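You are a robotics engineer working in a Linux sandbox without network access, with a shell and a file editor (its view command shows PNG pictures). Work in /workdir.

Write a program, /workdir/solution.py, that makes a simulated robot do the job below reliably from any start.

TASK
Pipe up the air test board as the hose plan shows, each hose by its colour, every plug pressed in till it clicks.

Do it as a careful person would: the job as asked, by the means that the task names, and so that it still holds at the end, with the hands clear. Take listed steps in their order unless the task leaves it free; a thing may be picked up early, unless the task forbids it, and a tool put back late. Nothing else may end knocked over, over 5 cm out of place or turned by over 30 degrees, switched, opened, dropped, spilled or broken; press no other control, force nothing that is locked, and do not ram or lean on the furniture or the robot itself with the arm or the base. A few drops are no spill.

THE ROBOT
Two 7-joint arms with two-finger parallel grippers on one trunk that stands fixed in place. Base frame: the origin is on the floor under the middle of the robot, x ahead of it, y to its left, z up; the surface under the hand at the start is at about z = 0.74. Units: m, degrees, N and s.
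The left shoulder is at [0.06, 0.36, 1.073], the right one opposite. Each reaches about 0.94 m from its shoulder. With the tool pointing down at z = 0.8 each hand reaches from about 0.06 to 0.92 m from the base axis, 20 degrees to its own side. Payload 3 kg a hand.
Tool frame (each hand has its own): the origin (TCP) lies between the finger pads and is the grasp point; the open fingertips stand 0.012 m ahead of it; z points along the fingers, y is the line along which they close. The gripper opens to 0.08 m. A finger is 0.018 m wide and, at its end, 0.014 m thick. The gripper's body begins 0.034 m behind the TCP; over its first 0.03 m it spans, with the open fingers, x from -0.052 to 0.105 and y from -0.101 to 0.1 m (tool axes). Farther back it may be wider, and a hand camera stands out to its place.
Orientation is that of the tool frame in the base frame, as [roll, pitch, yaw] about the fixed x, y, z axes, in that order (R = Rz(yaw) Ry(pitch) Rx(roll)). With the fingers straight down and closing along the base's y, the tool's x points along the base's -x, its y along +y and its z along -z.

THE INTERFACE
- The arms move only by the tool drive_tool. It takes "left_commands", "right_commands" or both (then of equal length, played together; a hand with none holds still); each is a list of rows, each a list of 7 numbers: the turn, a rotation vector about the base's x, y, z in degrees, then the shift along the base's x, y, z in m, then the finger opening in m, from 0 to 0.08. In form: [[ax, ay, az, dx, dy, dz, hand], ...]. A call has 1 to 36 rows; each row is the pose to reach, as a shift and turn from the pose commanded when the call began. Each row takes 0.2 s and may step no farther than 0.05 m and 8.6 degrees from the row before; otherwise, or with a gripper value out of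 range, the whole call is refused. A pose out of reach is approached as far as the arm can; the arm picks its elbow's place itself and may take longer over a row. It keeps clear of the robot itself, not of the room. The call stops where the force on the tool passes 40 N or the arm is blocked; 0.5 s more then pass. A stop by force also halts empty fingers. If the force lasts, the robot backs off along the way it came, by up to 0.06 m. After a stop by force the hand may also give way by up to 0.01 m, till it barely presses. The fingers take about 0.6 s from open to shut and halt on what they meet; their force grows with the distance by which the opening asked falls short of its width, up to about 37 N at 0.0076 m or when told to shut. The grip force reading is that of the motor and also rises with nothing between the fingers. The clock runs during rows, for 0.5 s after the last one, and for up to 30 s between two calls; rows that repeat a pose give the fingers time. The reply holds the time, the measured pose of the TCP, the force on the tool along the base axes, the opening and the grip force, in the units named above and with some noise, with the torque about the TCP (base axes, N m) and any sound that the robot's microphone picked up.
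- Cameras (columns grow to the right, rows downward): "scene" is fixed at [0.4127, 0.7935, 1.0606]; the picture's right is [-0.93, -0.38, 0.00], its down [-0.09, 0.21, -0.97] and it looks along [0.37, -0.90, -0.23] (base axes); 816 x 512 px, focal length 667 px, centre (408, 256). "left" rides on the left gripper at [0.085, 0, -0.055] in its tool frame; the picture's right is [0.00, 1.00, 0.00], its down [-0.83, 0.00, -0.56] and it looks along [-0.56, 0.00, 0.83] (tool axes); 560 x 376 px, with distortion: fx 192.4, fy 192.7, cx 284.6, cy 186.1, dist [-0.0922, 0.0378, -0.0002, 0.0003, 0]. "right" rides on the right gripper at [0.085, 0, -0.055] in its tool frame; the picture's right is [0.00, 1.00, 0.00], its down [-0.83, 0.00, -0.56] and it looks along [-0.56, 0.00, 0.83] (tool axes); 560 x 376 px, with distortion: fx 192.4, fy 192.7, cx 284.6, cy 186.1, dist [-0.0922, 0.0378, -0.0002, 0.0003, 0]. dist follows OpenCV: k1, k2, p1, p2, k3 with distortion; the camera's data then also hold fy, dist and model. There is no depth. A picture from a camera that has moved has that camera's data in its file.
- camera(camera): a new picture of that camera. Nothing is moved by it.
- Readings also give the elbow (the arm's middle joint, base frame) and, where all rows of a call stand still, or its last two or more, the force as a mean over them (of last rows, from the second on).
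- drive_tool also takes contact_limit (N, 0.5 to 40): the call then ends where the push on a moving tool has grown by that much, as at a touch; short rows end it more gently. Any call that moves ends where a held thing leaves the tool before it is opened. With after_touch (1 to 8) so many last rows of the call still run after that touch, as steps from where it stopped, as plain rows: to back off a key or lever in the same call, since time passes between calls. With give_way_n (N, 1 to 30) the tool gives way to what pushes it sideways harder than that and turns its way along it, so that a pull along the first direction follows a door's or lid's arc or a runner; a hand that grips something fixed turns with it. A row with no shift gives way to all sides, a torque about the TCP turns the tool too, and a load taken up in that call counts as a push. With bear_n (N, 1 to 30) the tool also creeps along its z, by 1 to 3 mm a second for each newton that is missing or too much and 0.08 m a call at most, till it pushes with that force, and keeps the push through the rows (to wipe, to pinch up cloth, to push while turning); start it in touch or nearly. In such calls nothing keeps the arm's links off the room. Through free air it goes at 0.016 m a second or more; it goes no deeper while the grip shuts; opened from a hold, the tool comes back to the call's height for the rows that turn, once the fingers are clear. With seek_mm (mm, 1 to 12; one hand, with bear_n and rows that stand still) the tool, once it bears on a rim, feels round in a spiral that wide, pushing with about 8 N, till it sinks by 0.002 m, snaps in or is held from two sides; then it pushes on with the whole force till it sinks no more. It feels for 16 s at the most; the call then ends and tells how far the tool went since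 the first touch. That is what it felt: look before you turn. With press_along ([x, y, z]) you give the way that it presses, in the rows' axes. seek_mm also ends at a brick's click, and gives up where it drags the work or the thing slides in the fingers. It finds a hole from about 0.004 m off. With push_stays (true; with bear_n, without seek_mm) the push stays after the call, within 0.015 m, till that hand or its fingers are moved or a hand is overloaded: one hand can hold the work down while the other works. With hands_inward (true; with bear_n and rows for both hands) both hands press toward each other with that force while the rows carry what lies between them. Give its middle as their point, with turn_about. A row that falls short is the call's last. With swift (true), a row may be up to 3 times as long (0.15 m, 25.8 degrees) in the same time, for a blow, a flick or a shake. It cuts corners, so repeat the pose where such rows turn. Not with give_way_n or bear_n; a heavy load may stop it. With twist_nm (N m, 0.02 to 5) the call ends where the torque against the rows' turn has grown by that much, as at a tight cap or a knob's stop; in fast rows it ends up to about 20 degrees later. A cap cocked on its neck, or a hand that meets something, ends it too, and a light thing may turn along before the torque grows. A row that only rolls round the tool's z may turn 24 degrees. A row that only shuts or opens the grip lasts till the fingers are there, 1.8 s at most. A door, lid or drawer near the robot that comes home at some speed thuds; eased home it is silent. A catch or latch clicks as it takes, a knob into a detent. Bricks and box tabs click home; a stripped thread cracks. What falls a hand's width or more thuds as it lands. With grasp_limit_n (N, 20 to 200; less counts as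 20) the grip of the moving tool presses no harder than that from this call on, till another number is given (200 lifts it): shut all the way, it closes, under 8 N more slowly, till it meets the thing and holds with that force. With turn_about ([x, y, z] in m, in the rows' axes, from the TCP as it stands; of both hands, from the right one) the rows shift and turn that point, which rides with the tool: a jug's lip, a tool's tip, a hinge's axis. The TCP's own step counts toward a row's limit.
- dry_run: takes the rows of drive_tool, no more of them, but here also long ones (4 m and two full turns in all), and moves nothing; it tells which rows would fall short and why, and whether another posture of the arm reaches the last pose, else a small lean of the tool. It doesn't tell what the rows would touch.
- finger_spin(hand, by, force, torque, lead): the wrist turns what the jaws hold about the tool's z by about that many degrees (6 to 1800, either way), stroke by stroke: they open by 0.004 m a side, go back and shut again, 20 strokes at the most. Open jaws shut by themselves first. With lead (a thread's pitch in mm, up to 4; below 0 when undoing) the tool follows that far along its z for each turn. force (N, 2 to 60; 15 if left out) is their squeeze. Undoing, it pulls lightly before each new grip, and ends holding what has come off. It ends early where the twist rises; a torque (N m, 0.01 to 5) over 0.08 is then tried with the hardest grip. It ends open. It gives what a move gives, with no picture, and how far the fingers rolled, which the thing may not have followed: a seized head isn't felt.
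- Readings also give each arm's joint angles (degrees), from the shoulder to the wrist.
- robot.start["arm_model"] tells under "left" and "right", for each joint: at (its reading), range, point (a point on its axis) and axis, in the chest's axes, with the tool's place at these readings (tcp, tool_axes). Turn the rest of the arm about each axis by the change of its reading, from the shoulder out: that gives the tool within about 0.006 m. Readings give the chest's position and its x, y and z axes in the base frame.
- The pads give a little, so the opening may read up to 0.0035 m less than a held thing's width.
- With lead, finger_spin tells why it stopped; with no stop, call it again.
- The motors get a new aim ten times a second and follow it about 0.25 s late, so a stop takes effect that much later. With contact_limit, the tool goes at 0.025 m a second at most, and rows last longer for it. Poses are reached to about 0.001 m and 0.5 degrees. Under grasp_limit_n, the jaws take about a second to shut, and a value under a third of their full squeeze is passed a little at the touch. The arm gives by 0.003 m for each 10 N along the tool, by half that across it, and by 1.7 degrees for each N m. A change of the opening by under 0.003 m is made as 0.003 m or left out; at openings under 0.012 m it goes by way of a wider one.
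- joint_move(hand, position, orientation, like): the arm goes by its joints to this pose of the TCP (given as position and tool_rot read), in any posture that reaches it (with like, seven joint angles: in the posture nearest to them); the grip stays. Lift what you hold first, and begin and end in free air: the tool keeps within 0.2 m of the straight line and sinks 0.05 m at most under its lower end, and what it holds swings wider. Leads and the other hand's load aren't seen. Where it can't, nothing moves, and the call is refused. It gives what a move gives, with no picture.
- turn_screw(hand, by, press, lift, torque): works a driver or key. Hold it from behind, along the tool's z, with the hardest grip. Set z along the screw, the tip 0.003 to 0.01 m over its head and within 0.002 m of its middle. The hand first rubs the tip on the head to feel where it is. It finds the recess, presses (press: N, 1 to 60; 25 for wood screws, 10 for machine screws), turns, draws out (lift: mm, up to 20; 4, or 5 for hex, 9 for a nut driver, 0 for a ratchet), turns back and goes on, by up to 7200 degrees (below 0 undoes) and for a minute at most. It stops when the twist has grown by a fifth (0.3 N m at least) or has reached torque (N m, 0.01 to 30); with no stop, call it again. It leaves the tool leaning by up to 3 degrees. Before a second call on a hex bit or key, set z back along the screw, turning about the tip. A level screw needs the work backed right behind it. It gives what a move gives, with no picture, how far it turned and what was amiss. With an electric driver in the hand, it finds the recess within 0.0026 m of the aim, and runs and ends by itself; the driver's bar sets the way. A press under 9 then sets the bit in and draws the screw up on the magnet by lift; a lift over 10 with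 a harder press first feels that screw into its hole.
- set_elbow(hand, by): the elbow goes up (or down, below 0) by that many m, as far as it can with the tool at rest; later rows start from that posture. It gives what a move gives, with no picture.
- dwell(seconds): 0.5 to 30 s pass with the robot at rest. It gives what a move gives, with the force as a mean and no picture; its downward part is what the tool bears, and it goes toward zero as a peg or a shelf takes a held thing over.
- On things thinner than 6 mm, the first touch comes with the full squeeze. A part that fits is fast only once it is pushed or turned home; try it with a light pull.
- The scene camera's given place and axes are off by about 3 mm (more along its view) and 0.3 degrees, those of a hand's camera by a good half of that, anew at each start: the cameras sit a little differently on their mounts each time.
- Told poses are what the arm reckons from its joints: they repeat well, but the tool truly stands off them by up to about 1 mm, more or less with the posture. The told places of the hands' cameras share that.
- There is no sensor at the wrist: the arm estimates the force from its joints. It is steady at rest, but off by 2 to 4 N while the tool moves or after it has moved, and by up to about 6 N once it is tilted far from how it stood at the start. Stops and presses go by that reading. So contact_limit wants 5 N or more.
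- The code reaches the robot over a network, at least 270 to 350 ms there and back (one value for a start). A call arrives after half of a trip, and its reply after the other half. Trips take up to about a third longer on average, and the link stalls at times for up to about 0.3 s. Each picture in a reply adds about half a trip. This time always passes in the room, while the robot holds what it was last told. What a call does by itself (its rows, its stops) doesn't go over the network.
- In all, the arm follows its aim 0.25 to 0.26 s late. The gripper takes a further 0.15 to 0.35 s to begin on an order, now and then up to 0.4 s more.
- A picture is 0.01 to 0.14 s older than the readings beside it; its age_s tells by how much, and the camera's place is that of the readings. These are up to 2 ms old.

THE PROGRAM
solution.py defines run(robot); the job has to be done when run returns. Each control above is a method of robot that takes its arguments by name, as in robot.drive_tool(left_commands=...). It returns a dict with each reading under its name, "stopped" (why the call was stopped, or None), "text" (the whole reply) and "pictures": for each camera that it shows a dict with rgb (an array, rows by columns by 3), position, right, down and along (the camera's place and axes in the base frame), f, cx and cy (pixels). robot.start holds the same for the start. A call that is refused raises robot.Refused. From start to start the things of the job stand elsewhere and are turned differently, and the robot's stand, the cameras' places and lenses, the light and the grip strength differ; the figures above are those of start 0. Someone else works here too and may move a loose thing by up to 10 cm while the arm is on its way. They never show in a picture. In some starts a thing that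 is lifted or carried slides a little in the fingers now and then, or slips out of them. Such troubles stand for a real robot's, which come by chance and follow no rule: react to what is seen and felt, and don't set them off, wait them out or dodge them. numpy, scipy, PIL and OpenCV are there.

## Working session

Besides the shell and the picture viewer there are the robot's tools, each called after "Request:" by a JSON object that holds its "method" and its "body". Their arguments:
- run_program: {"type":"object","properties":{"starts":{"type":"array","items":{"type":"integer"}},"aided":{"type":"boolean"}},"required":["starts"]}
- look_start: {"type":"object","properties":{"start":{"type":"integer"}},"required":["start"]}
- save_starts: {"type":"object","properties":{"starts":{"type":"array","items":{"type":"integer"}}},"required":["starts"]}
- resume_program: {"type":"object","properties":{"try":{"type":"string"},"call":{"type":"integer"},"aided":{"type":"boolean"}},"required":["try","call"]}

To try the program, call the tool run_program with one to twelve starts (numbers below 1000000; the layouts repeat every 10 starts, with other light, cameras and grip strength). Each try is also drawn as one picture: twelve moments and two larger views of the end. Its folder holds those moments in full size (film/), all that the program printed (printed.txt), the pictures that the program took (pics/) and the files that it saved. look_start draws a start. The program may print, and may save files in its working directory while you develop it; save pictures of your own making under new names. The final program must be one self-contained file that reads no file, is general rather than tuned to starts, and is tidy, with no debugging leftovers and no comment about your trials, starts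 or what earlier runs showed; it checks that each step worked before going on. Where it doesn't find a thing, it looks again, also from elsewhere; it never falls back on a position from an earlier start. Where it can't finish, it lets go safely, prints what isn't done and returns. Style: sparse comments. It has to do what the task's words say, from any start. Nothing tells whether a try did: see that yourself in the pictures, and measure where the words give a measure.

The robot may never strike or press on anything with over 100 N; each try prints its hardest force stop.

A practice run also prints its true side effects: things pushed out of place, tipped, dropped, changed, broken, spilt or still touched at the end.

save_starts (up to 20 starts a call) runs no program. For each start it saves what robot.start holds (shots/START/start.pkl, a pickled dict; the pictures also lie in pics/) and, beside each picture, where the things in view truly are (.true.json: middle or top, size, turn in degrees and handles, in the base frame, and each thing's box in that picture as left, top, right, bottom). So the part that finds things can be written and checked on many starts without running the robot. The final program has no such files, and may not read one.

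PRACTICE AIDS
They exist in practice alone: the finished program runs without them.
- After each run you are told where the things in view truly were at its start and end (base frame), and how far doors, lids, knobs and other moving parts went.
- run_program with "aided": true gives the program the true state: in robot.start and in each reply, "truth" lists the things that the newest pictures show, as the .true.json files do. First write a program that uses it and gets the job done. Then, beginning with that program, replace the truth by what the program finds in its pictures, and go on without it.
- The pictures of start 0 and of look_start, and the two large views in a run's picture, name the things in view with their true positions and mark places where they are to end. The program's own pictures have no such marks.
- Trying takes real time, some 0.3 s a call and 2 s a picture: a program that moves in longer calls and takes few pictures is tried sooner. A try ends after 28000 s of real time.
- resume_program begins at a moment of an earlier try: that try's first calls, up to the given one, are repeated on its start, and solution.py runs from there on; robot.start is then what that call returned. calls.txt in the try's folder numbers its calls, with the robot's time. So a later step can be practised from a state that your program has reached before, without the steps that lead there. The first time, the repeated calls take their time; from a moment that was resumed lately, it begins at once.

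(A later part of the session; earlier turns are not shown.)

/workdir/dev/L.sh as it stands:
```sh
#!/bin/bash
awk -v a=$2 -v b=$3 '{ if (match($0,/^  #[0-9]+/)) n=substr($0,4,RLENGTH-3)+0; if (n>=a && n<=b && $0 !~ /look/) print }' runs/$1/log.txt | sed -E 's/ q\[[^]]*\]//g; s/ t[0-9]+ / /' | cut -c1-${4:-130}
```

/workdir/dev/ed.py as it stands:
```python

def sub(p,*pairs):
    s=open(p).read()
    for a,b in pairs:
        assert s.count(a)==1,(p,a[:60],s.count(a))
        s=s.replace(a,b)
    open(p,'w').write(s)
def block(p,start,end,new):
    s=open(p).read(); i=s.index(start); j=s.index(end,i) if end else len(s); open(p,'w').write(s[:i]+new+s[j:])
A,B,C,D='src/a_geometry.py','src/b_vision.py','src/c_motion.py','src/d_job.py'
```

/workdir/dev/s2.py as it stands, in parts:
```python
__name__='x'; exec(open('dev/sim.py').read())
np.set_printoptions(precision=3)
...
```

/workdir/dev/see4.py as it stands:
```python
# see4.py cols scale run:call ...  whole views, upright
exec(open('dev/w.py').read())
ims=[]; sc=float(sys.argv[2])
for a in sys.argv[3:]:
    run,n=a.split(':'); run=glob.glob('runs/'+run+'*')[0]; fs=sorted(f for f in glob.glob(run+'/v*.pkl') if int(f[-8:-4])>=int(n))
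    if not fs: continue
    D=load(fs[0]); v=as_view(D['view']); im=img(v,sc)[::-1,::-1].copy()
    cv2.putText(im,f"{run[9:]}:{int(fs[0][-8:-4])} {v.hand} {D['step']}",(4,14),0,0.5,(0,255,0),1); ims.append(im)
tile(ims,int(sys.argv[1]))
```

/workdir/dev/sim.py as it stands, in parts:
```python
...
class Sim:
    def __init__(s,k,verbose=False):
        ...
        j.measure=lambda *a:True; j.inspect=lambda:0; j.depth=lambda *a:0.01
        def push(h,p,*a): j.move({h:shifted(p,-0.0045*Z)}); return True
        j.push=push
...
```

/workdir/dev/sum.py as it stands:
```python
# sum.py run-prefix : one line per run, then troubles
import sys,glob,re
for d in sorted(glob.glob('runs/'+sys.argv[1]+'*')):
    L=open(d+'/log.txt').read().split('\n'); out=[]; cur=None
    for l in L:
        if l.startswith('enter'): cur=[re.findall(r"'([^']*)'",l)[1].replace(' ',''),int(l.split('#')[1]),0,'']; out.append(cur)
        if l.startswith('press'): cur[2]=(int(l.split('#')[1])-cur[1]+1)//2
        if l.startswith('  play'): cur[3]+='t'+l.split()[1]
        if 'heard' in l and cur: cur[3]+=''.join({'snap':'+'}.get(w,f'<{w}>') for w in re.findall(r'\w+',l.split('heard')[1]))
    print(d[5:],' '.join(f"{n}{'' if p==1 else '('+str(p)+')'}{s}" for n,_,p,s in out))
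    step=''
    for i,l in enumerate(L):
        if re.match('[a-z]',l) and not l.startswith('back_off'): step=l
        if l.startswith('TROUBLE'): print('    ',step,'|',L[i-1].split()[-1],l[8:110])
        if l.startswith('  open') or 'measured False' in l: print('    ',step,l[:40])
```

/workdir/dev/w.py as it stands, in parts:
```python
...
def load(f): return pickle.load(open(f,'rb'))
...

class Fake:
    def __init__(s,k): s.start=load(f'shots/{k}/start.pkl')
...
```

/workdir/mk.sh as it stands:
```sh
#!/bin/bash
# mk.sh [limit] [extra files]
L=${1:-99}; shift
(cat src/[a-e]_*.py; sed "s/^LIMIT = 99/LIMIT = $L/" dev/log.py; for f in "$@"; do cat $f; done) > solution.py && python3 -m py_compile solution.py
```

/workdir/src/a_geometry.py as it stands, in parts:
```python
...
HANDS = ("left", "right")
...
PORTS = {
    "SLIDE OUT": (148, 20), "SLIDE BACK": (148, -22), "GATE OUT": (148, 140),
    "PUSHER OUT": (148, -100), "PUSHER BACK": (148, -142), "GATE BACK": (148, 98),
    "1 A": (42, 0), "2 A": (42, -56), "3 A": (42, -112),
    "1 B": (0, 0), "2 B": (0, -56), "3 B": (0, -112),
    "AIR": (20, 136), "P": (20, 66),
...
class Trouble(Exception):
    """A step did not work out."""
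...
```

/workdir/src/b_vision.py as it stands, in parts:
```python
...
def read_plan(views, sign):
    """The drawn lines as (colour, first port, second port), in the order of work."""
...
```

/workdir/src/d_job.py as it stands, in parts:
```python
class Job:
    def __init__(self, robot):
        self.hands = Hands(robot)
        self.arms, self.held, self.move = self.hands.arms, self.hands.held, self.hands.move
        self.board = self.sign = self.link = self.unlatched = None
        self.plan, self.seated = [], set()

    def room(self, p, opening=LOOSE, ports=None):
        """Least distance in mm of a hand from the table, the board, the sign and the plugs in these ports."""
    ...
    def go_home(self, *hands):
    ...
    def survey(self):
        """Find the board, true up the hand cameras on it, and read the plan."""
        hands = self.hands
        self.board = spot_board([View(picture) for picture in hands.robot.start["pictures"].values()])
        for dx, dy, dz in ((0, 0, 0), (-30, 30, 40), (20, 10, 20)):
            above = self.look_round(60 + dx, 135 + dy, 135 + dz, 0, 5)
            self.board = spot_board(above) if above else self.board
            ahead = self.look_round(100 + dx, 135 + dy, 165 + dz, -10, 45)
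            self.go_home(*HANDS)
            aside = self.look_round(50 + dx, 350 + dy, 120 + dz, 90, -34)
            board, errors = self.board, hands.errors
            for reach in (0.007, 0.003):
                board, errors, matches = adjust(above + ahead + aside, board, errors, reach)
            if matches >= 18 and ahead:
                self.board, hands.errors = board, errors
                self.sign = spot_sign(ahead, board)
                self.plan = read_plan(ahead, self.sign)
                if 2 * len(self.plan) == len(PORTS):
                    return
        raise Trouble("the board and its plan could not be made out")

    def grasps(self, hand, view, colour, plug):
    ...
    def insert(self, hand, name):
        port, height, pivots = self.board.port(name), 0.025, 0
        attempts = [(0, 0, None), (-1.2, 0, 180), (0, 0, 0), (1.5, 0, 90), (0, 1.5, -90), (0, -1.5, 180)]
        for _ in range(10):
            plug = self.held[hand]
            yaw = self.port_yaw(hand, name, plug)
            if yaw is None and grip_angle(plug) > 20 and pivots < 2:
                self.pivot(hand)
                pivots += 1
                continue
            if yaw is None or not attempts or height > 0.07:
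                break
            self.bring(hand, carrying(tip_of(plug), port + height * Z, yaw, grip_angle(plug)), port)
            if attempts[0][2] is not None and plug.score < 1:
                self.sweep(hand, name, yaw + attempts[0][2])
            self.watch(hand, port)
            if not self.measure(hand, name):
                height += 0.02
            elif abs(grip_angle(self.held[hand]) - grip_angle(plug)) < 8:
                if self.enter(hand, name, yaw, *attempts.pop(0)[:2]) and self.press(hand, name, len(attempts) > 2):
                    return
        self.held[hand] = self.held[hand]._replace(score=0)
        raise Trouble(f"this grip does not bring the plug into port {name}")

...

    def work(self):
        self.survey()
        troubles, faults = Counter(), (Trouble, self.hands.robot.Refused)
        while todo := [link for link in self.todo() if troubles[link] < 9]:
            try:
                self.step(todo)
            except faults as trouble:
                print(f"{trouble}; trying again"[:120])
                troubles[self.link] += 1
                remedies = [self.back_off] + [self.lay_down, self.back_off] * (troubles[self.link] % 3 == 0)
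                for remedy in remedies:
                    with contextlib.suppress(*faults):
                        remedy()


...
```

```bash
cd /workdir; ls shots/0/pics; python3 - <<'E'
import json,glob
f=glob.glob('shots/0/pics/*scene*true.json')[0]
d=json.load(open(f))
L=d if isinstance(d,list) else d.get('things',d)
for t in L:
    if 'hose' not in str(t.get('name','')) or 'plan' in str(t.get('name','')): print(str(t)[:260])
E
python3 - <<'E'
exec(open('dev/ed.py').read())
sub(D,("if attempts[0][2] is not None and plug.score < 1:","if attempts[0][2] is not None:"))
block(D,'    def work(self):',None,'''    def attempt(self, *steps):
        for step in steps:
            with contextlib.suppress(*self.faults):
                step()

    def work(self):
        self.attempt(self.survey)
        troubles = Counter()
        for _ in range(150):
            todo = [link for link in self.todo() if troubles[link] < 9]
            if not todo:
                break
            try:
                self.step(todo)
            except self.faults as trouble:
                print(f"Trying again: {trouble}".split("(")[0])
                troubles[self.link] += 1
                self.attempt(self.back_off, *[self.lay_down, self.back_off] * (troubles[self.link] % 3 == 0))
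        self.attempt(self.lay_down, lambda: self.go_home(*HANDS))
        for colour, first, second in self.todo():
            print(f"Not done: the {colour} hose from {second} to {first}.")
        if not self.plan:
            print("Nothing is done: the board and its plan could not be made out.")


def run(robot):
    Job(robot).work()
''')
sub(D,("        self.plan, self.seated = [], set()\n","        self.plan, self.seated = [], set()\n        self.faults = Trouble, robot.Refused\n"),
('''                self.plan = read_plan(ahead, self.sign)
                if 2 * len(self.plan) == len(PORTS):
                    return
        raise Trouble("the board and its plan could not be made out")
''','''                plan = read_plan(ahead, self.sign)
                if 2 * len(plan) == len(PORTS):
                    self.plan = plan
                    return
'''))
s=open('dev/sim.py').read()
s=s.replace("def push(h,p,*a): j.move","def push(h,p,*a): j.move")
open('dev/sim.py','w').write(s)
E
(python3 dev/sim.py 1,2,7 > v/o1.txt) 2>&1 & python3 dev/sim.py 5,6,8 > v/o2.txt; wait; cat v/o1.txt v/o2.txt
```

```text
000_left.json
000_left.png
000_left.true.json
000_right.json
000_right.png
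000_right.true.json
000_scene.json
000_scene.png
000_scene.true.json
Traceback (most recent call last):
  File "/workdir/dev/sim.py", line 49, in <module>
    s=Sim(k); j=s.job; print('layout',k,h); piv=[]
  File "/workdir/dev/sim.py", line 5, in __init__
    s.job,_=job_of(k); j=s.job; H=j.hands; s.q={h:H.arms[h].posture for h in HANDS}; s.v=verbose; s.t=0
            ~~~~~~^^^
  File "<string>", line 34, in job_of
  File "<string>", line 726, in __init__
AttributeError: 'Fake' object has no attribute 'Refused'Traceback (most recent call last):
  File "/workdir/dev/sim.py", line 49, in <module>
    s=Sim(k); j=s.job; print('layout',k,h); piv=[]
  File "/workdir/dev/sim.py", line 5, in __init__
    s.job,_=job_of(k); j=s.job; H=j.hands; s.q={h:H.arms[h].posture for h in HANDS}; s.v=verbose; s.t=0
            ~~~~~~^^^
  File "<string>", line 34, in job_of
  File "<string>", line 726, in __init__
AttributeError: 'Fake' object has no attribute 'Refused'
```

```bash
cd /workdir; sed -i 's/^class Fake:$/class Fake:\n    Refused=KeyError/' dev/w.py; python3 - <<'E'
import json,glob
for f in glob.glob('shots/0/pics/*true.json'):
    d=json.load(open(f)); print(f,len(d),str(d[-1])[:200] if isinstance(d,list) else list(d))
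E
(python3 dev/sim.py 1,2,7 > v/o1.txt) 2>&1 & python3 dev/sim.py 5,6,8 > v/o2.txt; wait; cat v/o1.txt v/o2.txt
```

```text
shots/0/pics/000_scene.true.json 2 ['time_s', 'things']
shots/0/pics/000_right.true.json 2 ['time_s', 'things']
shots/0/pics/000_left.true.json 2 ['time_s', 'things']
layout 1 right
   617 SO:r25/15/r18 3A:l-10/47/r12 SB:r35/15/r13 3B:l-10/47/r12 GO:l-25/47/r12 1A:r-10/45/r12 PO:r30/45/r11 2A:l-20/47/r6 PB:r15/45/r8 2B:l-10/47/r12 GB:l20/15/r9 1B:r5/45/r12 AA:l-40/47/r11 PP:r-10/45/r12
layout 2 left
   615 SO:r25/15/r18 3A:l-10/45/r12 SB:r30/15/r12 3B:l-10/45/r12 GO:l-25/45/r12 1A:r-10/47/r12 PO:r30/47/r10 2A:l-20/45/r6 PB:r15/47/r7 2B:l-10/45/r12 GB:l20/15/r9 1B:r5/47/r12 AA:l-40/45/r11 PP:r-5/47/r12
layout 7 right
   605 SO:l-25/15/r18 3A:r10/45/r12 SB:l30/15/r12 3B:r10/45/r12 GO:l-25/47/r12 1A:r-10/45/r12 PO:r30/45/r11 2A:l-20/47/r6 PB:r15/45/r8 2B:l-10/47/r12 GB:l20/15/r9 1B:r5/45/r12 AA:l-40/47/r11 PP:r-10/45/r12
layout 5 right
   617 SO:r25/15/r18 3A:l-10/47/r12 SB:r35/15/r13 3B:l-10/47/r12 GO:l-25/47/r12 1A:r-10/45/r12 PO:r30/45/r11 2A:l-20/47/r6 PB:r15/45/r8 2B:l-10/47/r12 GB:l20/15/r9 1B:r5/45/r12 AA:l-40/47/r11 PP:r-10/45/r12
layout 6 left
   610 SO:l-25/15/r18 3A:r10/47/r12 SB:r30/15/r12 3B:l-10/45/r12 GO:l-25/45/r12 1A:r-10/47/r12 PO:r30/47/r10 2A:l-20/45/r6 PB:r15/47/r7 2B:l-10/45/r12 GB:l20/15/r9 1B:r5/47/r12 AA:l-40/45/r11 PP:r-5/47/r12
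layout 8 left
   618 SO:r25/15/r18 3A:l-10/45/r12 SB:r30/15/r12 3B:l-10/45/r12 GO:l-25/45/r12 1A:r-10/47/r12 PO:r30/47/r10 2A:l-20/45/r6 PB:r15/47/r7 2B:l-10/45/r12 GB:r40/15/r10 1B:l-10/45/r12 AA:l-40/45/r11 PP:r-5/47/r12
```

```bash
cd /workdir; python3 - <<'E'
import json,glob
for f in glob.glob('shots/0/pics/*true.json'):
    d=json.load(open(f))['things']; print(f,len(d),[ (t.get('name'),t.get('fixed')) for t in d if 'air hose' not in t['name'] and 'plug' not in t['name']])
E
./mk.sh
```

```text
shots/0/pics/000_scene.true.json 16 []
shots/0/pics/000_right.true.json 16 []
shots/0/pics/000_left.true.json 16 []
```

Request:
{"method": "run_program", "body": {"starts": [33,37,34,39]}}

```text
start 33: the program ran to its end; ended at 927 s after 310 calls; force stops 0; side effects: none; picture: runs/023_start33/film.png
truly, at the start (base frame, m): blue air hose middle [0.69, 0.296, 0.743]; blue hose plug middle [0.664, 0.198, 0.747], turned -4.0 degrees; blue hose plug middle [0.702, 0.196, 0.747], turned 175.0 degrees; blue air hose middle [0.719, -0.393, 0.743]; blue hose plug middle [0.701, -0.287, 0.747], turned 3.0 degrees; blue hose plug middle [0.739, -0.3, 0.747], turned -176.0 degrees; blue air hose middle [0.823, -0.433, 0.746]; blue hose plug middle [0.809, -0.336, 0.747], turned -168.0 degrees; blue hose plug middle [0.846, -0.336, 0.748], turned -177.0 degrees; yellow air hose middle [0.632, -0.423, 0.743]; yellow hose plug middle [0.616, -0.323, 0.747], turned 173.0 degrees; yellow hose plug middle [0.654, -0.324, 0.747], turned 176.0 degrees; yellow air hose middle [0.768, 0.303, 0.743]; yellow hose plug middle [0.757, 0.202, 0.747], turned 7.0 degrees; yellow hose plug middle [0.795, 0.205, 0.747], turned -176.0 degrees; yellow air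 hose middle [0.852, 0.295, 0.743]
truly, at the end (base frame, m): blue air hose middle [0.745, 0.032, 0.84]; blue hose plug middle [0.706, -0.054, 0.808], turned -104.0 degrees; blue hose plug middle [0.812, 0.086, 0.808], turned 149.0 degrees; blue air hose middle [0.75, -0.072, 0.835]; blue hose plug middle [0.812, -0.034, 0.808], turned 34.0 degrees; blue hose plug middle [0.706, -0.166, 0.808], turned -71.0 degrees; blue air hose middle [0.791, -0.103, 0.827]; blue hose plug middle [0.706, -0.11, 0.808], turned -10.0 degrees; blue hose plug middle [0.812, -0.154, 0.808], turned -149.0 degrees; yellow air hose middle [0.757, -0.141, 0.857]; yellow hose plug middle [0.664, -0.166, 0.808], turned -95.0 degrees; yellow hose plug middle [0.812, -0.076, 0.808], turned 39.0 degrees; yellow air hose middle [0.769, -0.118, 0.858]; yellow hose plug middle [0.664, -0.11, 0.808], turned 174.0 degrees; yellow hose plug middle [0.812, -0.196, 0.808], turned -108.0 degrees; yellow air hose middle [0.774, -0.034, 0.857]

start 37: the program ran to its end; ended at 969 s after 334 calls; force stops 0; side effects: none; picture: runs/023_start37/film.png
truly, at the start (base frame, m): blue air hose middle [0.67, 0.375, 0.743]; blue hose plug middle [0.667, 0.274, 0.747], turned 10.0 degrees; blue hose plug middle [0.705, 0.281, 0.747], turned -171.0 degrees; blue air hose middle [0.673, -0.294, 0.745]; blue hose plug middle [0.699, -0.197, 0.747], turned 153.0 degrees; blue hose plug middle [0.735, -0.211, 0.747], turned 155.0 degrees; blue air hose middle [0.811, -0.295, 0.743]; blue hose plug middle [0.828, -0.195, 0.747], turned -20.0 degrees; blue hose plug middle [0.864, -0.208, 0.747], turned 159.0 degrees; yellow air hose middle [0.665, -0.315, 0.745]; yellow hose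 plug middle [0.595, -0.245, 0.747], turned 32.0 degrees; yellow hose plug middle [0.621, -0.223, 0.747], turned 18.0 degrees; yellow air hose middle [0.775, 0.417, 0.743]; yellow hose plug middle [0.759, 0.317, 0.747], turned 4.0 degrees; yellow hose plug middle [0.797, 0.318, 0.747], turned -179.0 degrees; yellow air hose middle [0.869, 0.391, 0.743]
truly, at the end (base frame, m): blue air hose middle [0.737, 0.022, 0.819]; blue hose plug middle [0.706, -0.066, 0.808], turned -88.0 degrees; blue hose plug middle [0.812, 0.066, 0.808], turned 148.0 degrees; blue air hose middle [0.752, -0.059, 0.874]; blue hose plug middle [0.706, -0.01, 0.808], turned -105.0 degrees; blue hose plug middle [0.812, -0.054, 0.808], turned 28.0 degrees; blue air hose middle [0.8, 0.084, 0.839]; blue hose plug middle [0.706, 0.046, 0.811], turned -4.0 degrees; blue hose plug middle [0.812, 0.186, 0.808], turned -70.0 degrees; yellow air hose middle [0.738, -0.065, 0.88]; yellow hose plug middle [0.664, -0.01, 0.808], turned -91.0 degrees; yellow hose plug middle [0.812, -0.096, 0.808], turned 12.0 degrees; yellow air hose middle [0.772, -0.047, 0.831]; yellow hose plug middle [0.812, 0.024, 0.808], turned -152.0 degrees; yellow hose plug middle [0.664, -0.066, 0.808], turned -124.0 degrees; yellow air hose middle [0.773, 0.066, 0.843]
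Trying again: the plug did not click into 1 A

start 34: the program ran to its end; ended at 1060 s after 344 calls; force stops 0; side effects: none; picture: runs/023_start34/film.png
truly, at the start (base frame, m): blue air hose middle [0.702, 0.344, 0.743]; blue hose plug middle [0.656, 0.254, 0.747], turned -16.0 degrees; blue hose plug middle [0.692, 0.243, 0.747], turned 163.0 degrees; blue air hose middle [0.735, -0.393, 0.743]; blue hose plug middle [0.7, -0.297, 0.747], turned 10.0 degrees; blue hose plug middle [0.738, -0.291, 0.747], turned -172.0 degrees; blue air hose middle [0.836, -0.328, 0.743]; blue hose plug middle [0.872, -0.233, 0.747], turned -31.0 degrees; blue hose plug middle [0.905, -0.253, 0.747], turned 148.0 degrees; yellow air hose middle [0.663, -0.385, 0.743]; yellow hose plug middle [0.622, -0.293, 0.747], turned -172.0 degrees; yellow hose plug middle [0.659, -0.284, 0.747], turned -170.0 degrees; yellow air hose middle [0.787, 0.352, 0.743]; yellow hose plug middle [0.752, 0.257, 0.747], turned -7.0 degrees; yellow hose plug middle [0.79, 0.25, 0.747], turned 169.0 degrees; yellow air hose middle [0.88, 0.319, 0.743]
truly, at the end (base frame, m): blue air hose middle [0.735, 0.085, 0.817]; blue hose plug middle [0.706, -0.004, 0.808], turned -103.0 degrees; blue hose plug middle [0.812, 0.136, 0.808], turned 151.0 degrees; blue air hose middle [0.8, -0.081, 0.837]; blue hose plug middle [0.706, -0.116, 0.808], turned 3.0 degrees; blue hose plug middle [0.812, 0.016, 0.808], turned -71.0 degrees; blue air hose middle [0.793, -0.04, 0.845]; blue hose plug middle [0.812, -0.104, 0.808], turned 26.0 degrees; blue hose plug middle [0.706, -0.06, 0.808], turned -64.0 degrees; yellow air hose middle [0.756, -0.089, 0.86]; yellow hose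 plug middle [0.664, -0.116, 0.808], turned -91.0 degrees; yellow hose plug middle [0.812, -0.026, 0.808], turned 30.0 degrees; yellow air hose middle [0.768, -0.069, 0.859]; yellow hose plug middle [0.664, -0.06, 0.808], turned 163.0 degrees; yellow hose plug middle [0.812, -0.146, 0.808], turned -98.0 degrees; yellow air hose middle [0.774, 0.017, 0.859]
Trying again: the plug did not click into P

start 39: the program ran to its end; ended at 1073 s after 371 calls; force stops 0; side effects: none; picture: runs/023_start39/film.png
truly, at the start (base frame, m): blue air hose middle [0.678, 0.269, 0.743]; blue hose plug middle [0.672, 0.168, 0.747], turned 8.0 degrees; blue hose plug middle [0.71, 0.174, 0.747], turned -173.0 degrees; blue air hose middle [0.669, -0.443, 0.743]; blue hose plug middle [0.675, -0.342, 0.747], turned -14.0 degrees; blue hose plug middle [0.712, -0.351, 0.747], turned 165.0 degrees; blue air hose middle [0.834, -0.409, 0.743]; blue hose plug middle [0.776, -0.326, 0.747], turned 25.0 degrees; blue hose plug middle [0.811, -0.31, 0.747], turned -157.0 degrees; yellow air hose middle [0.599, -0.387, 0.743]; yellow hose plug middle [0.56, -0.294, 0.747], turned -173.0 degrees; yellow hose plug middle [0.597, -0.286, 0.747], turned -171.0 degrees; yellow air hose middle [0.763, 0.325, 0.744]; yellow hose plug middle [0.757, 0.225, 0.747], turned -176.0 degrees; yellow hose plug middle [0.776, 0.226, 0.747], turned 180.0 degrees; yellow air hose middle [0.801, 0.333, 0.744]
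truly, at the end (base frame, m): blue air hose middle [0.788, -0.122, 0.817]; blue hose plug middle [0.812, -0.034, 0.808], turned -72.0 degrees; blue hose plug middle [0.706, -0.166, 0.808], turned 163.0 degrees; blue air hose middle [0.744, 0.031, 0.828]; blue hose plug middle [0.812, 0.086, 0.808], turned -115.0 degrees; blue hose plug middle [0.706, -0.054, 0.808], turned -15.0 degrees; blue air hose middle [0.793, -0.089, 0.844]; blue hose plug middle [0.812, -0.154, 0.808], turned 37.0 degrees; blue hose plug middle [0.706, -0.11, 0.808], turned -73.0 degrees; yellow air hose middle [0.757, -0.142, 0.856]; yellow hose plug middle [0.664, -0.166, 0.808], turned -104.0 degrees; yellow hose plug middle [0.812, -0.076, 0.811], turned 48.0 degrees; yellow air hose middle [0.714, 0.025, 0.827]; yellow hose plug middle [0.664, -0.054, 0.808], turned -24.0 degrees; yellow hose plug middle [0.812, 0.044, 0.808], turned 116.0 degrees; yellow air hose middle [0.768, -0.116, 0.858]
Trying again: the plug did not click into SLIDE BACK
```

```bash
cd /workdir; python3 dev/sum.py 023; for r in 37 34 39; do n=$(grep -n TROUBLE runs/023_start$r/log.txt | head -1 | cut -d: -f1); echo == $r; sed -n "$((n-22)),$((n+22))p" runs/023_start$r/log.txt | grep -v look | sed -E 's/ q\[[^]]*\]//g; s/ t[0-9]+ / /; s/gap[0-9-]+ room[0-9-]+ need[0-9]+ //; s/ +/ /g' | cut -c1-110; done
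```

```text
023_start33 SLIDEOUT+ 3A+ SLIDEBACK(0) SLIDEBACK+ 3B+ GATEOUT+ 1A+ PUSHEROUT+ 2A(0) 2A+ PUSHERBACK(0) PUSHERBACK+ 2B+ GATEBACK+ 1B+ AIR+ P+
     inspect [] after #302   open set()
023_start34 SLIDEOUT+ 3A+ SLIDEBACK+ 3B+ GATEOUT+ 1A+ PUSHEROUT+ 2A+ PUSHERBACK(0) PUSHERBACK+ 2B+ GATEBACK+ 1B+ AIR+ P(0) Pt0.8 P(0) P+
     press ['right', 'P'] after #296 | #310 the plug did not click into P
     inspect [] after #336   open set()
023_start37 SLIDEOUT+ 3A+ SLIDEBACK+ 3B+ GATEOUT+ 1At0.7 1At0.5+ PUSHEROUT+ 2A+ PUSHERBACK+ 2B+ GATEBACK+ 1B+ AIR+ P+
     press ['right', '1 A'] after #127 | #141 the plug did not click into 1 A
     inspect [] after #326   open set()
023_start39 SLIDEOUT+ 3A+ SLIDEBACKt0.5 SLIDEBACKt0.5+ 3B(0) 3B+ GATEOUT+ 1A+ PUSHEROUT+ 2A+ PUSHERBACK+ 2B 2B+<thud> GATEBACK+ 1B+ AIR+ P(0) P(0) P+
     press ['right', 'SLIDE BACK'] after #78 | #92 the plug did not click into SLIDE BACK
     insert ['right', 'PUSHER OUT'] after #192   measured False at [-1.  0. 12.] angle 
     insert ['right', 'P'] after #336   measured False at [-1.  0. 12.] angle 
     inspect [] after #363   open set()
== 37
 measured True at [-0.4 -0.4 13.2] angle 47.4 side 0.1 tip [16.9 -0.4 29.1] score 0.69
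enter ['right', '1 A'] after #126
 #127 r [696.5 47.8 822.2] y-10 l48 F[1 0 6] w12.5 
press ['right', '1 A'] after #127
 #128 r [696.3 47.7 818.5] y-10 l48 F[ 5 0 27] w12.9 
 #129 r [696.3 47.7 818.5] y-10 l48 F[ 5 0 27] w12.9 
 #130 r [696.4 47.7 818.3] y-10 l48 F[ 5 0 27] w12.9 
 #131 r [697.2 48. 818.7] y-10 l47 F[-2 -5 2] w12.9 
 #132 r [696.8 47.4 818.9] y-10 l48 F[5 6 0] w12.9 
 #133 r [696.9 47.7 818.9] y-10 l47 F[0 0 2] w12.9 
 play 0.7
 #134 r [696.9 47.8 819. ] y-10 l47 F[0 1 1] w23.8 
 #135 r [704. 45.5 844.8] y-10 l47 F[ 1 2 -1] w5.0 
 #136 r [703.6 45.7 843.1] y-10 l48 F[ 2 -1 27] w5.0 
 #137 r [703.6 45.7 843.1] y-10 l48 F[ 2 -1 26] w5.0 
 #138 r [703.2 45.6 843.1] y-10 l49 F[ 4 0 32] w5.0 
 #139 r [702.8 45.6 842.5] y-10 l48 F[ 4 0 33] w5.0 
 #140 r [703.1 45.9 842.1] y-10 l47 F[0 0 1] w24.1 
 #141 l [775.9 212.9 916.8] y-80 l32 F[-1 -2 -1] w79.9 r [637.8 9.6 985.6] y-10 l47 F[ 2 1 -1] w24.1 
back_off [] after #141
TROUBLE the plug did not click into 1 A
 #142 l [775.9 212.9 916.8] y-80 l32 F[-1 -2 -1] w79.9 r [637.9 9.6 985.4] y-10 l47 F[ 2 1 -1] w24.1 
 #143 l [776.3 213.2 957.1] y-80 l32 F[-1 -2 -2] w79.9 r [ 637.6 10. 1025.9] y-10 l47 F[1 0 0] w24.1 
 #144 l [ 690. 460.3 1029.5] y0 l0 F[-1 -1 -2] w79.9 r [ 690.7 -460.1 1029.3] y-0 l-0 F[ 2 -1 0] w24.1 
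 #145 l [ 689.8 460.3 1029.6] y0 l0 F[-1 -1 -1] w79.9 r [ 689.6 -460.6 1030.2] y0 l-0 F[ 0 0 -1] w24.1 
unplug ['1 A'] after #145
 #146 r [ 690.1 -460.2 1029.9] y0 l-0 F[ 0 0 -1] w24.1 
 #147 r [665.1 54.1 936.7] y-10 l15 F[ 0 0 -1] w24.1 
 #148 r [665.4 53.4 847.1] y-10 l47 F[0 0 3] w24.1 
 #149 r [697.1 47.7 816.8] y-10 l47 F[0 2 1] w23.8 
 #150 r [697.1 47.5 816.9] y-10 l47 F[0 1 1] w12.9 
 #151 r [697.1 47.1 866.7] y-10 l47 F[ 1 1 -1] w12.9 
insert ['right', '1 A'] after #151
 #152 r [697.3 47.9 855.1] y-10 l47 F[0 2 2] w12.9 
 #153 l [776.8 200.9 917.4] y-80 l32 F[-1 0 -1] w79.9 
 measured True at [-2.8 -0.5 12.4] angle 42.6 side 0.2 tip [13.1 -0.4 29.7] score 0.65
enter ['right', '1 A'] after #155
 #156 r [698.8 47.4 823.1] y-10 l43 F[ 3 -2 8] w12.9 
press ['right', '1 A'] after #156
 #157 r [698.6 47.1 816.1] y-10 l44 F[ 0 -2 24] w12.9 
 #158 r [698.6 47.1 816.1] y-10 l44 F[ 0 -2 26] w12.9 
== 34
 measured True at [-2.5 -1. 15.8] angle 42.8 side 0.1 tip [13.5 -0.9 33. ] score 0.51
enter ['right', 'P'] after #295
 #296 r [670.2 61.6 825. ] y-0 l43 F[ 0 -3 6] w12.4 
press ['right', 'P'] after #296
 #297 r [669.2 61.8 819.6] y-0 l44 F[ 1 -2 23] w12.4 
 #298 r [669.1 62. 819.4] y-0 l44 F[ 0 -3 25] w12.4 
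 #299 r [668.9 62.1 818.2] y0 l44 F[ 2 0 23] w12.4 
 #300 r [669. 62.8 818.8] y-0 l43 F[-1 -8 1] w12.4 
 #301 r [668.6 62. 819.2] y0 l43 F[ 2 4 -2] w12.4 
 #302 r [668.7 62.2 819.3] y-0 l43 F[-1 -1 -2] w12.4 
 play 0.8
 #303 r [668.7 62.2 820.2] y-0 l43 F[-1 -1 0] w23.6 
 #304 r [682.4 61.1 845.6] y-0 l43 F[ 0 -2 2] w5.2 
 #305 r [681.8 61.7 844.4] y-0 l44 F[ 2 -1 26] w5.2 
 #306 r [681.8 61.7 844.4] y-0 l44 F[ 2 -2 27] w5.2 
 #307 r [681.4 61.7 844.4] y-0 l44 F[ 2 -2 32] w5.2 
 #308 r [681.3 62.2 843.6] y-0 l44 F[ 2 -2 32] w5.2 
 #309 r [681.3 62.2 843.8] y-0 l43 F[ 0 -2 2] w24.3 
 #310 l [754.4 222.9 917.6] y-80 l32 F[ 2 0 -2] w79.9 r [617. 22.2 990.3] y-0 l43 F[ 0 -2 0] w24.3 
back_off [] after #310
TROUBLE the plug did not click into P
 #311 l [754.4 222.8 917.7] y-80 l32 F[ 2 0 -2] w79.9 r [617. 22.2 990. ] y-0 l43 F[ 0 -2 0] w24.3 
 #312 l [753.9 223.7 958.2] y-80 l32 F[ 2 0 -2] w79.9 r [ 617.1 21.8 1029.6] y-0 l43 F[-1 0 0] w24.3 
 #313 l [ 690. 460.1 1029.9] y0 l0 F[ 2 -2 -2] w79.9 r [ 690. -460.8 1030.6] y-0 l0 F[ 0 -1 1] w24.3 
 #314 l [ 689.9 460.5 1029.8] y0 l0 F[ 2 -2 -1] w79.9 r [ 690.5 -460.2 1030.2] y-0 l-0 F[ 0 0 -1] w24.3 
unplug ['P'] after #314
 #315 r [ 690.6 -460. 1030.2] y-0 l-0 F[ 0 -1 -1] w24.3 
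 #316 r [642. 65.1 937.7] y-5 l15 F[ 0 -2 1] w24.3 
 #317 r [641.6 65.8 848.2] y-5 l47 F[-2 -2 3] w24.3 
 #318 r [674. 61.9 817.4] y-5 l47 F[-1 -2 1] w24.3 
 #319 r [673.8 62.4 817.5] y-5 l47 F[0 0 2] w12.8 
 #320 r [674. 62.3 866.2] y-5 l47 F[-1 0 0] w12.8 
insert ['right', 'P'] after #320
 #321 r [674. 61.8 855.5] y-5 l47 F[ 0 -3 1] w12.8 
 #322 l [753.9 211.6 917.4] y-80 l32 F[ 1 1 -2] w79.9 
 measured True at [-0.2 -0.5 10.3] angle 49.5 side 0.1 tip [17.7 -0.4 25.5] score 0.51
enter ['right', 'P'] after #324
 #325 r [675.6 63.4 827. ] y-5 l50 F[-4 -4 16] w13.0 
 #326 r [676.2 61.9 838. ] y-5 l50 F[-2 -1 1] w13.0 
 #327 r [676.1 62.2 852.7] y-5 l50 F[-2 -2 1] w13.0 
sweep ['right', 'P'] after #327
== 39
 measured True at [-7.2 0.1 15.7] angle 19.1 side 0.0 tip [ 0.5 0.1 37.9] score 0.65
enter ['right', 'SLIDE BACK'] after #77
 #78 r [802.8 -82.1 829. ] y35 l19 F[-2 -1 6] w13.0 
press ['right', 'SLIDE BACK'] after #78
 #79 r [802.6 -82.1 823.1] y35 l20 F[-2 0 20] w13.0 
 #80 r [802.6 -82.2 822.6] y35 l20 F[-2 0 24] w13.0 
 #81 r [803. -81.8 820.4] y35 l20 F[ 1 1 22] w13.0 
 #82 r [803.4 -81.6 821.3] y35 l19 F[ 4 -2 0] w13.0 
 #83 r [803.8 -81.9 821.4] y35 l19 F[-3 3 1] w13.0 
 #84 r [803.6 -81.8 821.4] y35 l19 F[ 1 1 -1] w13.0 
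 play 0.5
 #85 r [804.2 -81.4 822.6] y35 l19 F[ 1 -1 0] w23.8 
 #86 r [817.2 -72.3 844.5] y35 l19 F[ 0 -1 1] w4.8 
 #87 r [817.3 -72.2 843. ] y35 l20 F[ 2 0 20] w4.8 
 #88 r [817.2 -72.2 843. ] y35 l20 F[ 3 0 26] w4.8 
 #89 r [817.2 -72.2 843. ] y35 l20 F[ 4 1 30] w4.8 
 #90 r [816.8 -72. 841.6] y35 l20 F[ 3 1 27] w4.6 
 #91 r [817.3 -71.6 842.8] y35 l19 F[0 0 1] w23.5 
 #92 l [833. 62. 916.7] y-70 l40 F[ 0 -3 1] w12.7 r [ 808.1 -118.2 995.3] y35 l19 F[ 1 -1 0] w23.5 
back_off [] after #92
TROUBLE the plug did not click into SLIDE BACK
 #93 r [ 808.1 -118.1 995.4] y35 l19 F[ 1 -1 0] w23.5 
 #94 l [832.9 62. 916.8] y-70 l40 F[ 0 -3 1] w12.7 r [ 808.1 -118.1 995.4] y35 l19 F[ 1 -1 0] w23.5 
 #95 r [ 690.4 -459.1 1031.3] y0 l0 F[1 1 1] w23.5 
unplug ['SLIDE BACK'] after #95
 #96 r [ 690.2 -459.7 1031.1] y0 l-0 F[1 2 2] w23.5 
 #97 l [832.4 78.9 996.3] y-70 l40 F[ 0 -3 1] w12.7 r [787.3 -87.9 938. ] y25 l23 F[1 0 1] w23.5 
 #98 l [833.2 49.7 917.3] y-70 l40 F[ 0 -3 2] w12.7 r [786.4 -87. 859.1] y25 l30 F[2 0 1] w23.5 
 #99 r [807. -78.2 820.6] y25 l30 F[ 1 -1 2] w23.5 
 #100 r [806.8 -78. 820.1] y25 l30 F[1 0 2] w13.2 
 #101 r [807.2 -77.9 868.7] y25 l30 F[ 1 -1 -1] w13.2 
insert ['right', 'SLIDE BACK'] after #101
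 #102 l [833. 49.5 917.1] y-70 l40 F[-1 -3 2] w12.7 r [807.4 -78.1 858.5] y25 l30 F[1 0 0] w13.2 
 measured True at [-1.5 1.2 12.3] angle 31.0 side -0.0 tip [10.6 1.2 32.5] score 0.70
enter ['right', 'SLIDE BACK'] after #104
 #105 r [806.4 -78.4 826.8] y25 l31 F[0 2 6] w13.2 
press ['right', 'SLIDE BACK'] after #105
 #106 r [806. -78.4 820.9] y25 l32 F[ 0 0 19] w13.2 
 #107 r [806. -78.6 819.2] y25 l32 F[ 0 0 23] w13.2 
 #108 r [806.7 -78.2 818.9] y25 l32 F[ 2 0 23] w13.2 
 #109 r [807. -77.9 819.5] y25 l31 F[ 5 -4 -4] w13.2 
```

```bash
cd /workdir; dev/L.sh 023_start37 156 172 120 | sed -E 's/gap[0-9-]+ room[0-9-]+ need[0-9]+ //; s/ +/ /g'; dev/L.sh 023_start39 105 122 120 | sed -E 's/gap[0-9-]+ room[0-9-]+ need[0-9]+ //; s/ +/ /g'; grep -h "heard" runs/023_start3[79]/log.txt | grep -v "heard: snap$" | cut -c1-20,100-260; cat dev/dp.py
```

```text
 #156 r [698.8 47.4 823.1] y-10 l43 F[ 3 -2 8] w12.9 
press ['right', '1 A'] after #156
 #157 r [698.6 47.1 816.1] y-10 l44 F[ 0 -2 24] w12.9 
 #158 r [698.6 47.1 816.1] y-10 l44 F[ 0 -2 26] w12.9 
 #159 r [698.6 47.1 815.7] y-10 l44 F[ 0 -2 26] w12.9 
 #160 r [698.9 47.5 815.9] y-10 l43 F[-5 -7 3] w12.9 
 #161 r [698.8 47. 815.9] y-10 l43 F[ 5 7 -2] w12.9 
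 #162 r [698.9 47.2 816. ] y-10 l43 F[ 1 2 -1] w12.9 
 play 0.5
 #163 r [699.2 48.1 816.1] y-10 l43 F[0 1 1] w23.8 
 #164 r [705.3 46.2 844.5] y-10 l43 F[1 1 2] w5.3 
 #165 r [704.8 46.8 843.3] y-10 l44 F[ 3 0 27] w5.3 heard: snap
 #166 r [705.3 47. 843.4] y-10 l43 F[1 2 2] w24.4 
 #167 l [776.5 212.7 917. ] y-80 l32 F[ 0 -1 -1] w79.9 r [641.3 12. 988.5] y-10 l43 F[1 0 0] w24.4
 #168 l [ 689.3 459.9 1030. ] y1 l0 F[ 0 -1 -1] w79.9 r [ 690. -459.8 1030.8] y-0 l0 F[ 0 0 -1] 
fetch [] after #168
 #169 l [723.9 449. 947. ] y90 l-34 F[-2 -1 -2] w79.9 r [ 725.2 -371.6 947.5] y-90 l-34 F[ 2 0 
 #172 l [ 689.7 460.6 1029.6] y0 l0 F[ 0 -1 -1] w79.9 
 #105 r [806.4 -78.4 826.8] y25 l31 F[0 2 6] w13.2 
press ['right', 'SLIDE BACK'] after #105
 #106 r [806. -78.4 820.9] y25 l32 F[ 0 0 19] w13.2 
 #107 r [806. -78.6 819.2] y25 l32 F[ 0 0 23] w13.2 
 #108 r [806.7 -78.2 818.9] y25 l32 F[ 2 0 23] w13.2 
 #109 r [807. -77.9 819.5] y25 l31 F[ 5 -4 -4] w13.2 
 #110 r [807.3 -78.3 819.6] y25 l31 F[ 0 3 -2] w13.2 
 #111 r [807.2 -78.1 819.6] y25 l31 F[ 1 0 -2] w13.2 
 play 0.5
 #112 r [808.1 -77.5 820.9] y25 l31 F[ 1 -2 1] w24.0 
 #113 r [815. -73.9 845.8] y25 l31 F[1 0 1] w4.6 
 #114 r [815. -74.4 843.8] y25 l32 F[ 2 1 19] w4.8 
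 #115 r [814.1 -74.8 843. ] y25 l32 F[ 3 0 24] w4.8 heard: snap
 #116 r [814.7 -74.4 843.9] y25 l31 F[ 0 1 -1] w23.8 
 #117 l [833.1 61.4 917. ] y-70 l40 F[ 0 -4 1] w12.7 r [ 798.4 -122.3 994.1] y25 l31 F[1 0 0] w
insert ['left', '3 B'] after #117
 #118 r [ 691. -458.7 1031.1] y0 l-0 F[0 0 0] w23.8 
 #119 r [ 689.8 -460. 1030.1] y-0 l-0 F[3 2 0] w23.8 
 #120 l [ 655.7 -163.6 853. ] y-10 l47 F[ 1 -2 0] w12.7 
 #121 r [ 735.2 -294.7 916.4] y80 l32 F[1 0 0] w79.9 
  #281 t804 gap99 ro4   47   72 -100] r [ 655.3 -311.  1189.4] y70 l45 F[ 1  1 -1] w13.0 q[-92  99 113  13  53 -73]  heard: thud
exec(open('dev/w.py').read())
import re
for d in sorted(sum((glob.glob(f'runs/{p}*') for p in sys.argv[1].split(',')),[])):
    L=open(d+'/log.txt').read().split('\n'); out=[]
    for i,l in enumerate(L):
        if not l.startswith('press'): continue
        hand,name=re.findall(r"'([^']*)'",l); S=load(f"{d}/s{int(l.split('#')[1]):04d}.pkl"); b=Board(*S['board']); p=Plug(*S['held'][hand]); j=i+1
        while L[j].startswith('  '): j+=1
        k=[n for n,x in enumerate(x for x in L[i+1:j] if x.startswith('  #')) if 'snap' in x]
        m=re.search(' '+hand[0]+r' \[(.*?)\] y(\S+) l(\S+) F\[(.*?)\]',L[i+1]); q=pose(np.array(m[1].split(),float)/1000,float(m[2]),grip_angle(p)+0.5)
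        out.append(f"{'p' if grip_angle(p)<33 else ''}{(b.port(name)-q[:3]-axes_of(q)@tip_of(p))[2]*1000:.1f}/{m[4].split()[2]}/{k[0] if k else 'X'}")
    print(d[-2:],*out)
```

```bash
cd /workdir; rm -f v/a.png; cat dev/see2.py | head -30; python3 dev/see4.py 2 1.4 023_start37:125 023_start37:126 023_start37:154 023_start37:155
```

```text
# see2.py cols scale half run:call ...   both measure views, cropped round the plug
exec(open('dev/w.py').read())
ims=[]; sc=float(sys.argv[2]); r=int(int(sys.argv[3])*sc)
for a in sys.argv[4:]:
    run,n=a.split(':'); run=glob.glob('runs/'+run+'*')[0]; p=Plug(*load(f'{run}/m{int(n):04d}.pkl'))
    for k in (int(n)-1,int(n)):
        D=load(f'{run}/v{k:04d}.pkl'); v=as_view(D['view']); im=draw(v,[p],sc); b=Board(*D['board']); dots(im,v,[b.port(x) for x in PORTS],sc,(255,0,0),1.2)
        u=(v.project(p.at-0.015*Z)*sc).astype(int); im=np.pad(im,((r,r),(r,r),(0,0)))[u[1]:u[1]+2*r,u[0]:u[0]+2*r][::-1,::-1].copy()
        cv2.putText(im,f"{a[4:]} {v.hand}",(4,14),0,0.5,(0,255,0),1); ims.append(im)
tile(ims,int(sys.argv[1]))
```

View /workdir/v/a.png

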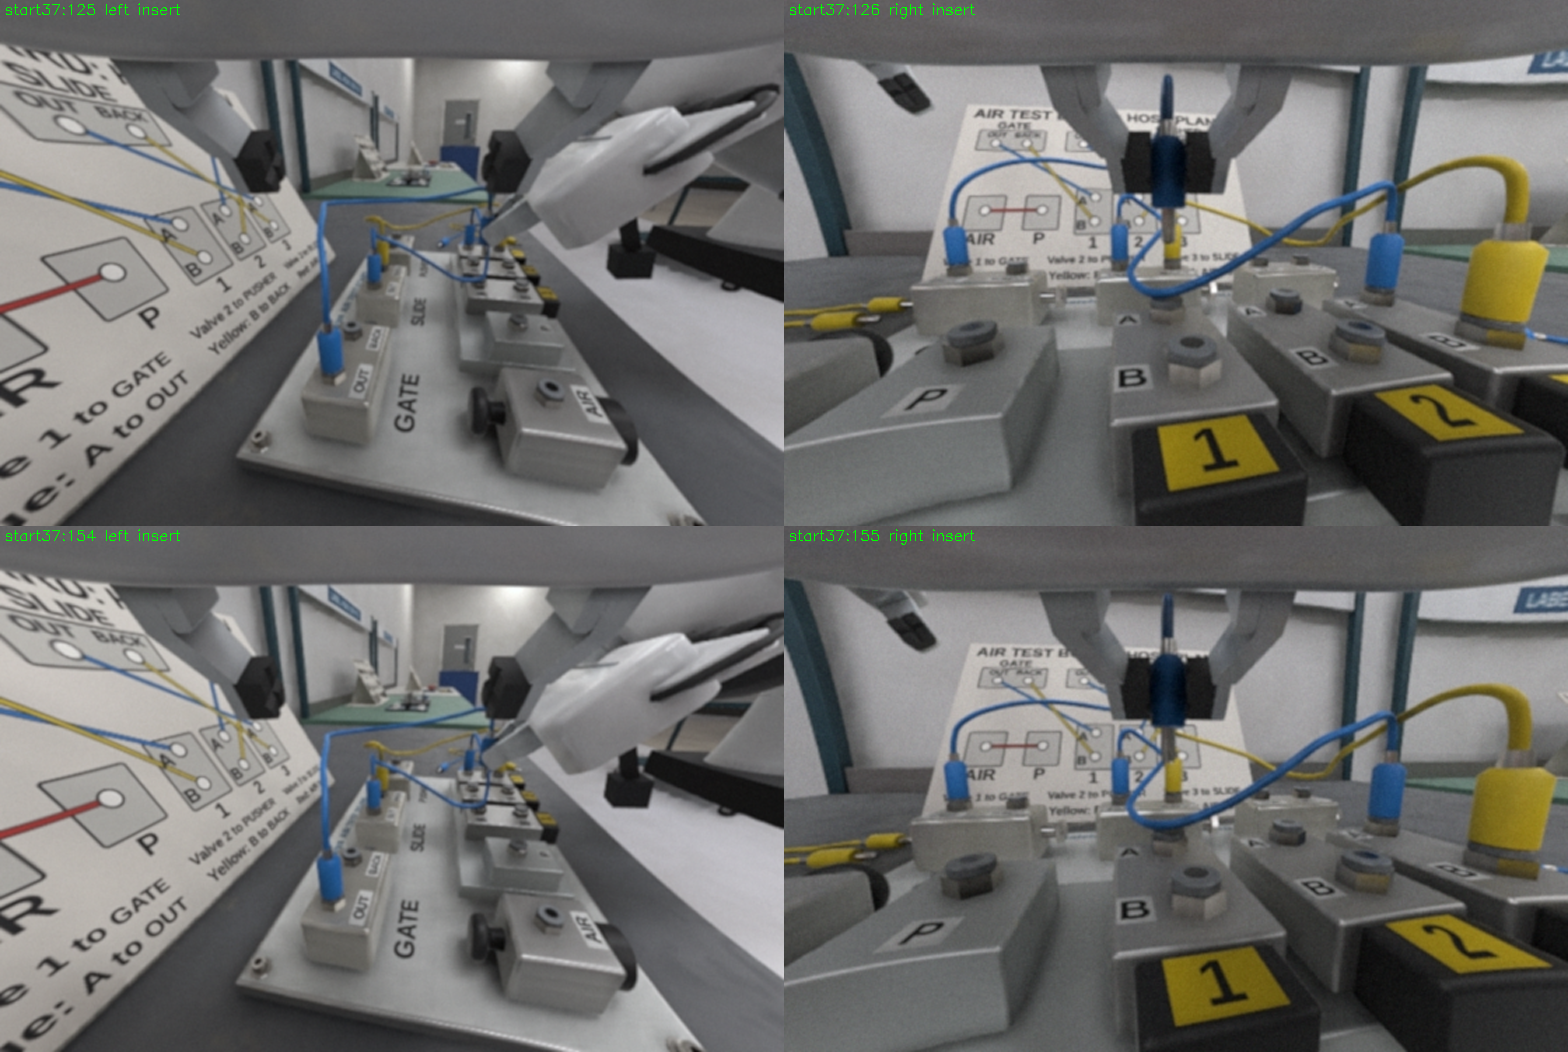

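```bash
cd /workdir; rm -f v/a.png; python3 dev/see2.py 4 3 62 023_start34:295 023_start39:77 023_start39:104 023_start37:126; python3 dev/dp.py 023
```

```text
33 p10.4/20/1 14.3/17/0 p10.4/19/1 14.4/18/0 10.0/22/1 14.5/19/0 14.6/20/0 14.4/19/0 14.0/17/0 14.2/19/0 p10.0/22/2 14.4/19/0 14.3/22/0 15.1/19/0
34 p9.9/19/1 14.5/19/0 p9.1/20/1 14.3/17/0 13.4/18/0 14.3/22/0 14.1/15/0 14.0/16/0 p9.5/22/1 14.7/16/0 p9.4/23/2 14.8/21/0 13.0/23/0 11.4/23/X 14.8/19/0
37 p10.1/20/1 14.3/18/0 p9.6/22/2 13.9/21/0 13.9/19/0 10.8/27/X 11.8/24/8 14.4/15/0 10.7/22/1 10.2/21/1 14.4/18/0 p9.3/22/2 14.9/20/0 14.5/22/0 9.1/26/2
39 p10.1/20/1 10.4/20/1 p9.8/20/X p9.4/19/9 14.7/15/0 9.4/21/1 14.4/17/0 14.0/18/0 10.6/20/1 14.0/15/0 8.5/27/X 13.6/19/0 p13.9/16/0 14.7/20/0 14.3/21/0 14.4/20/0
```

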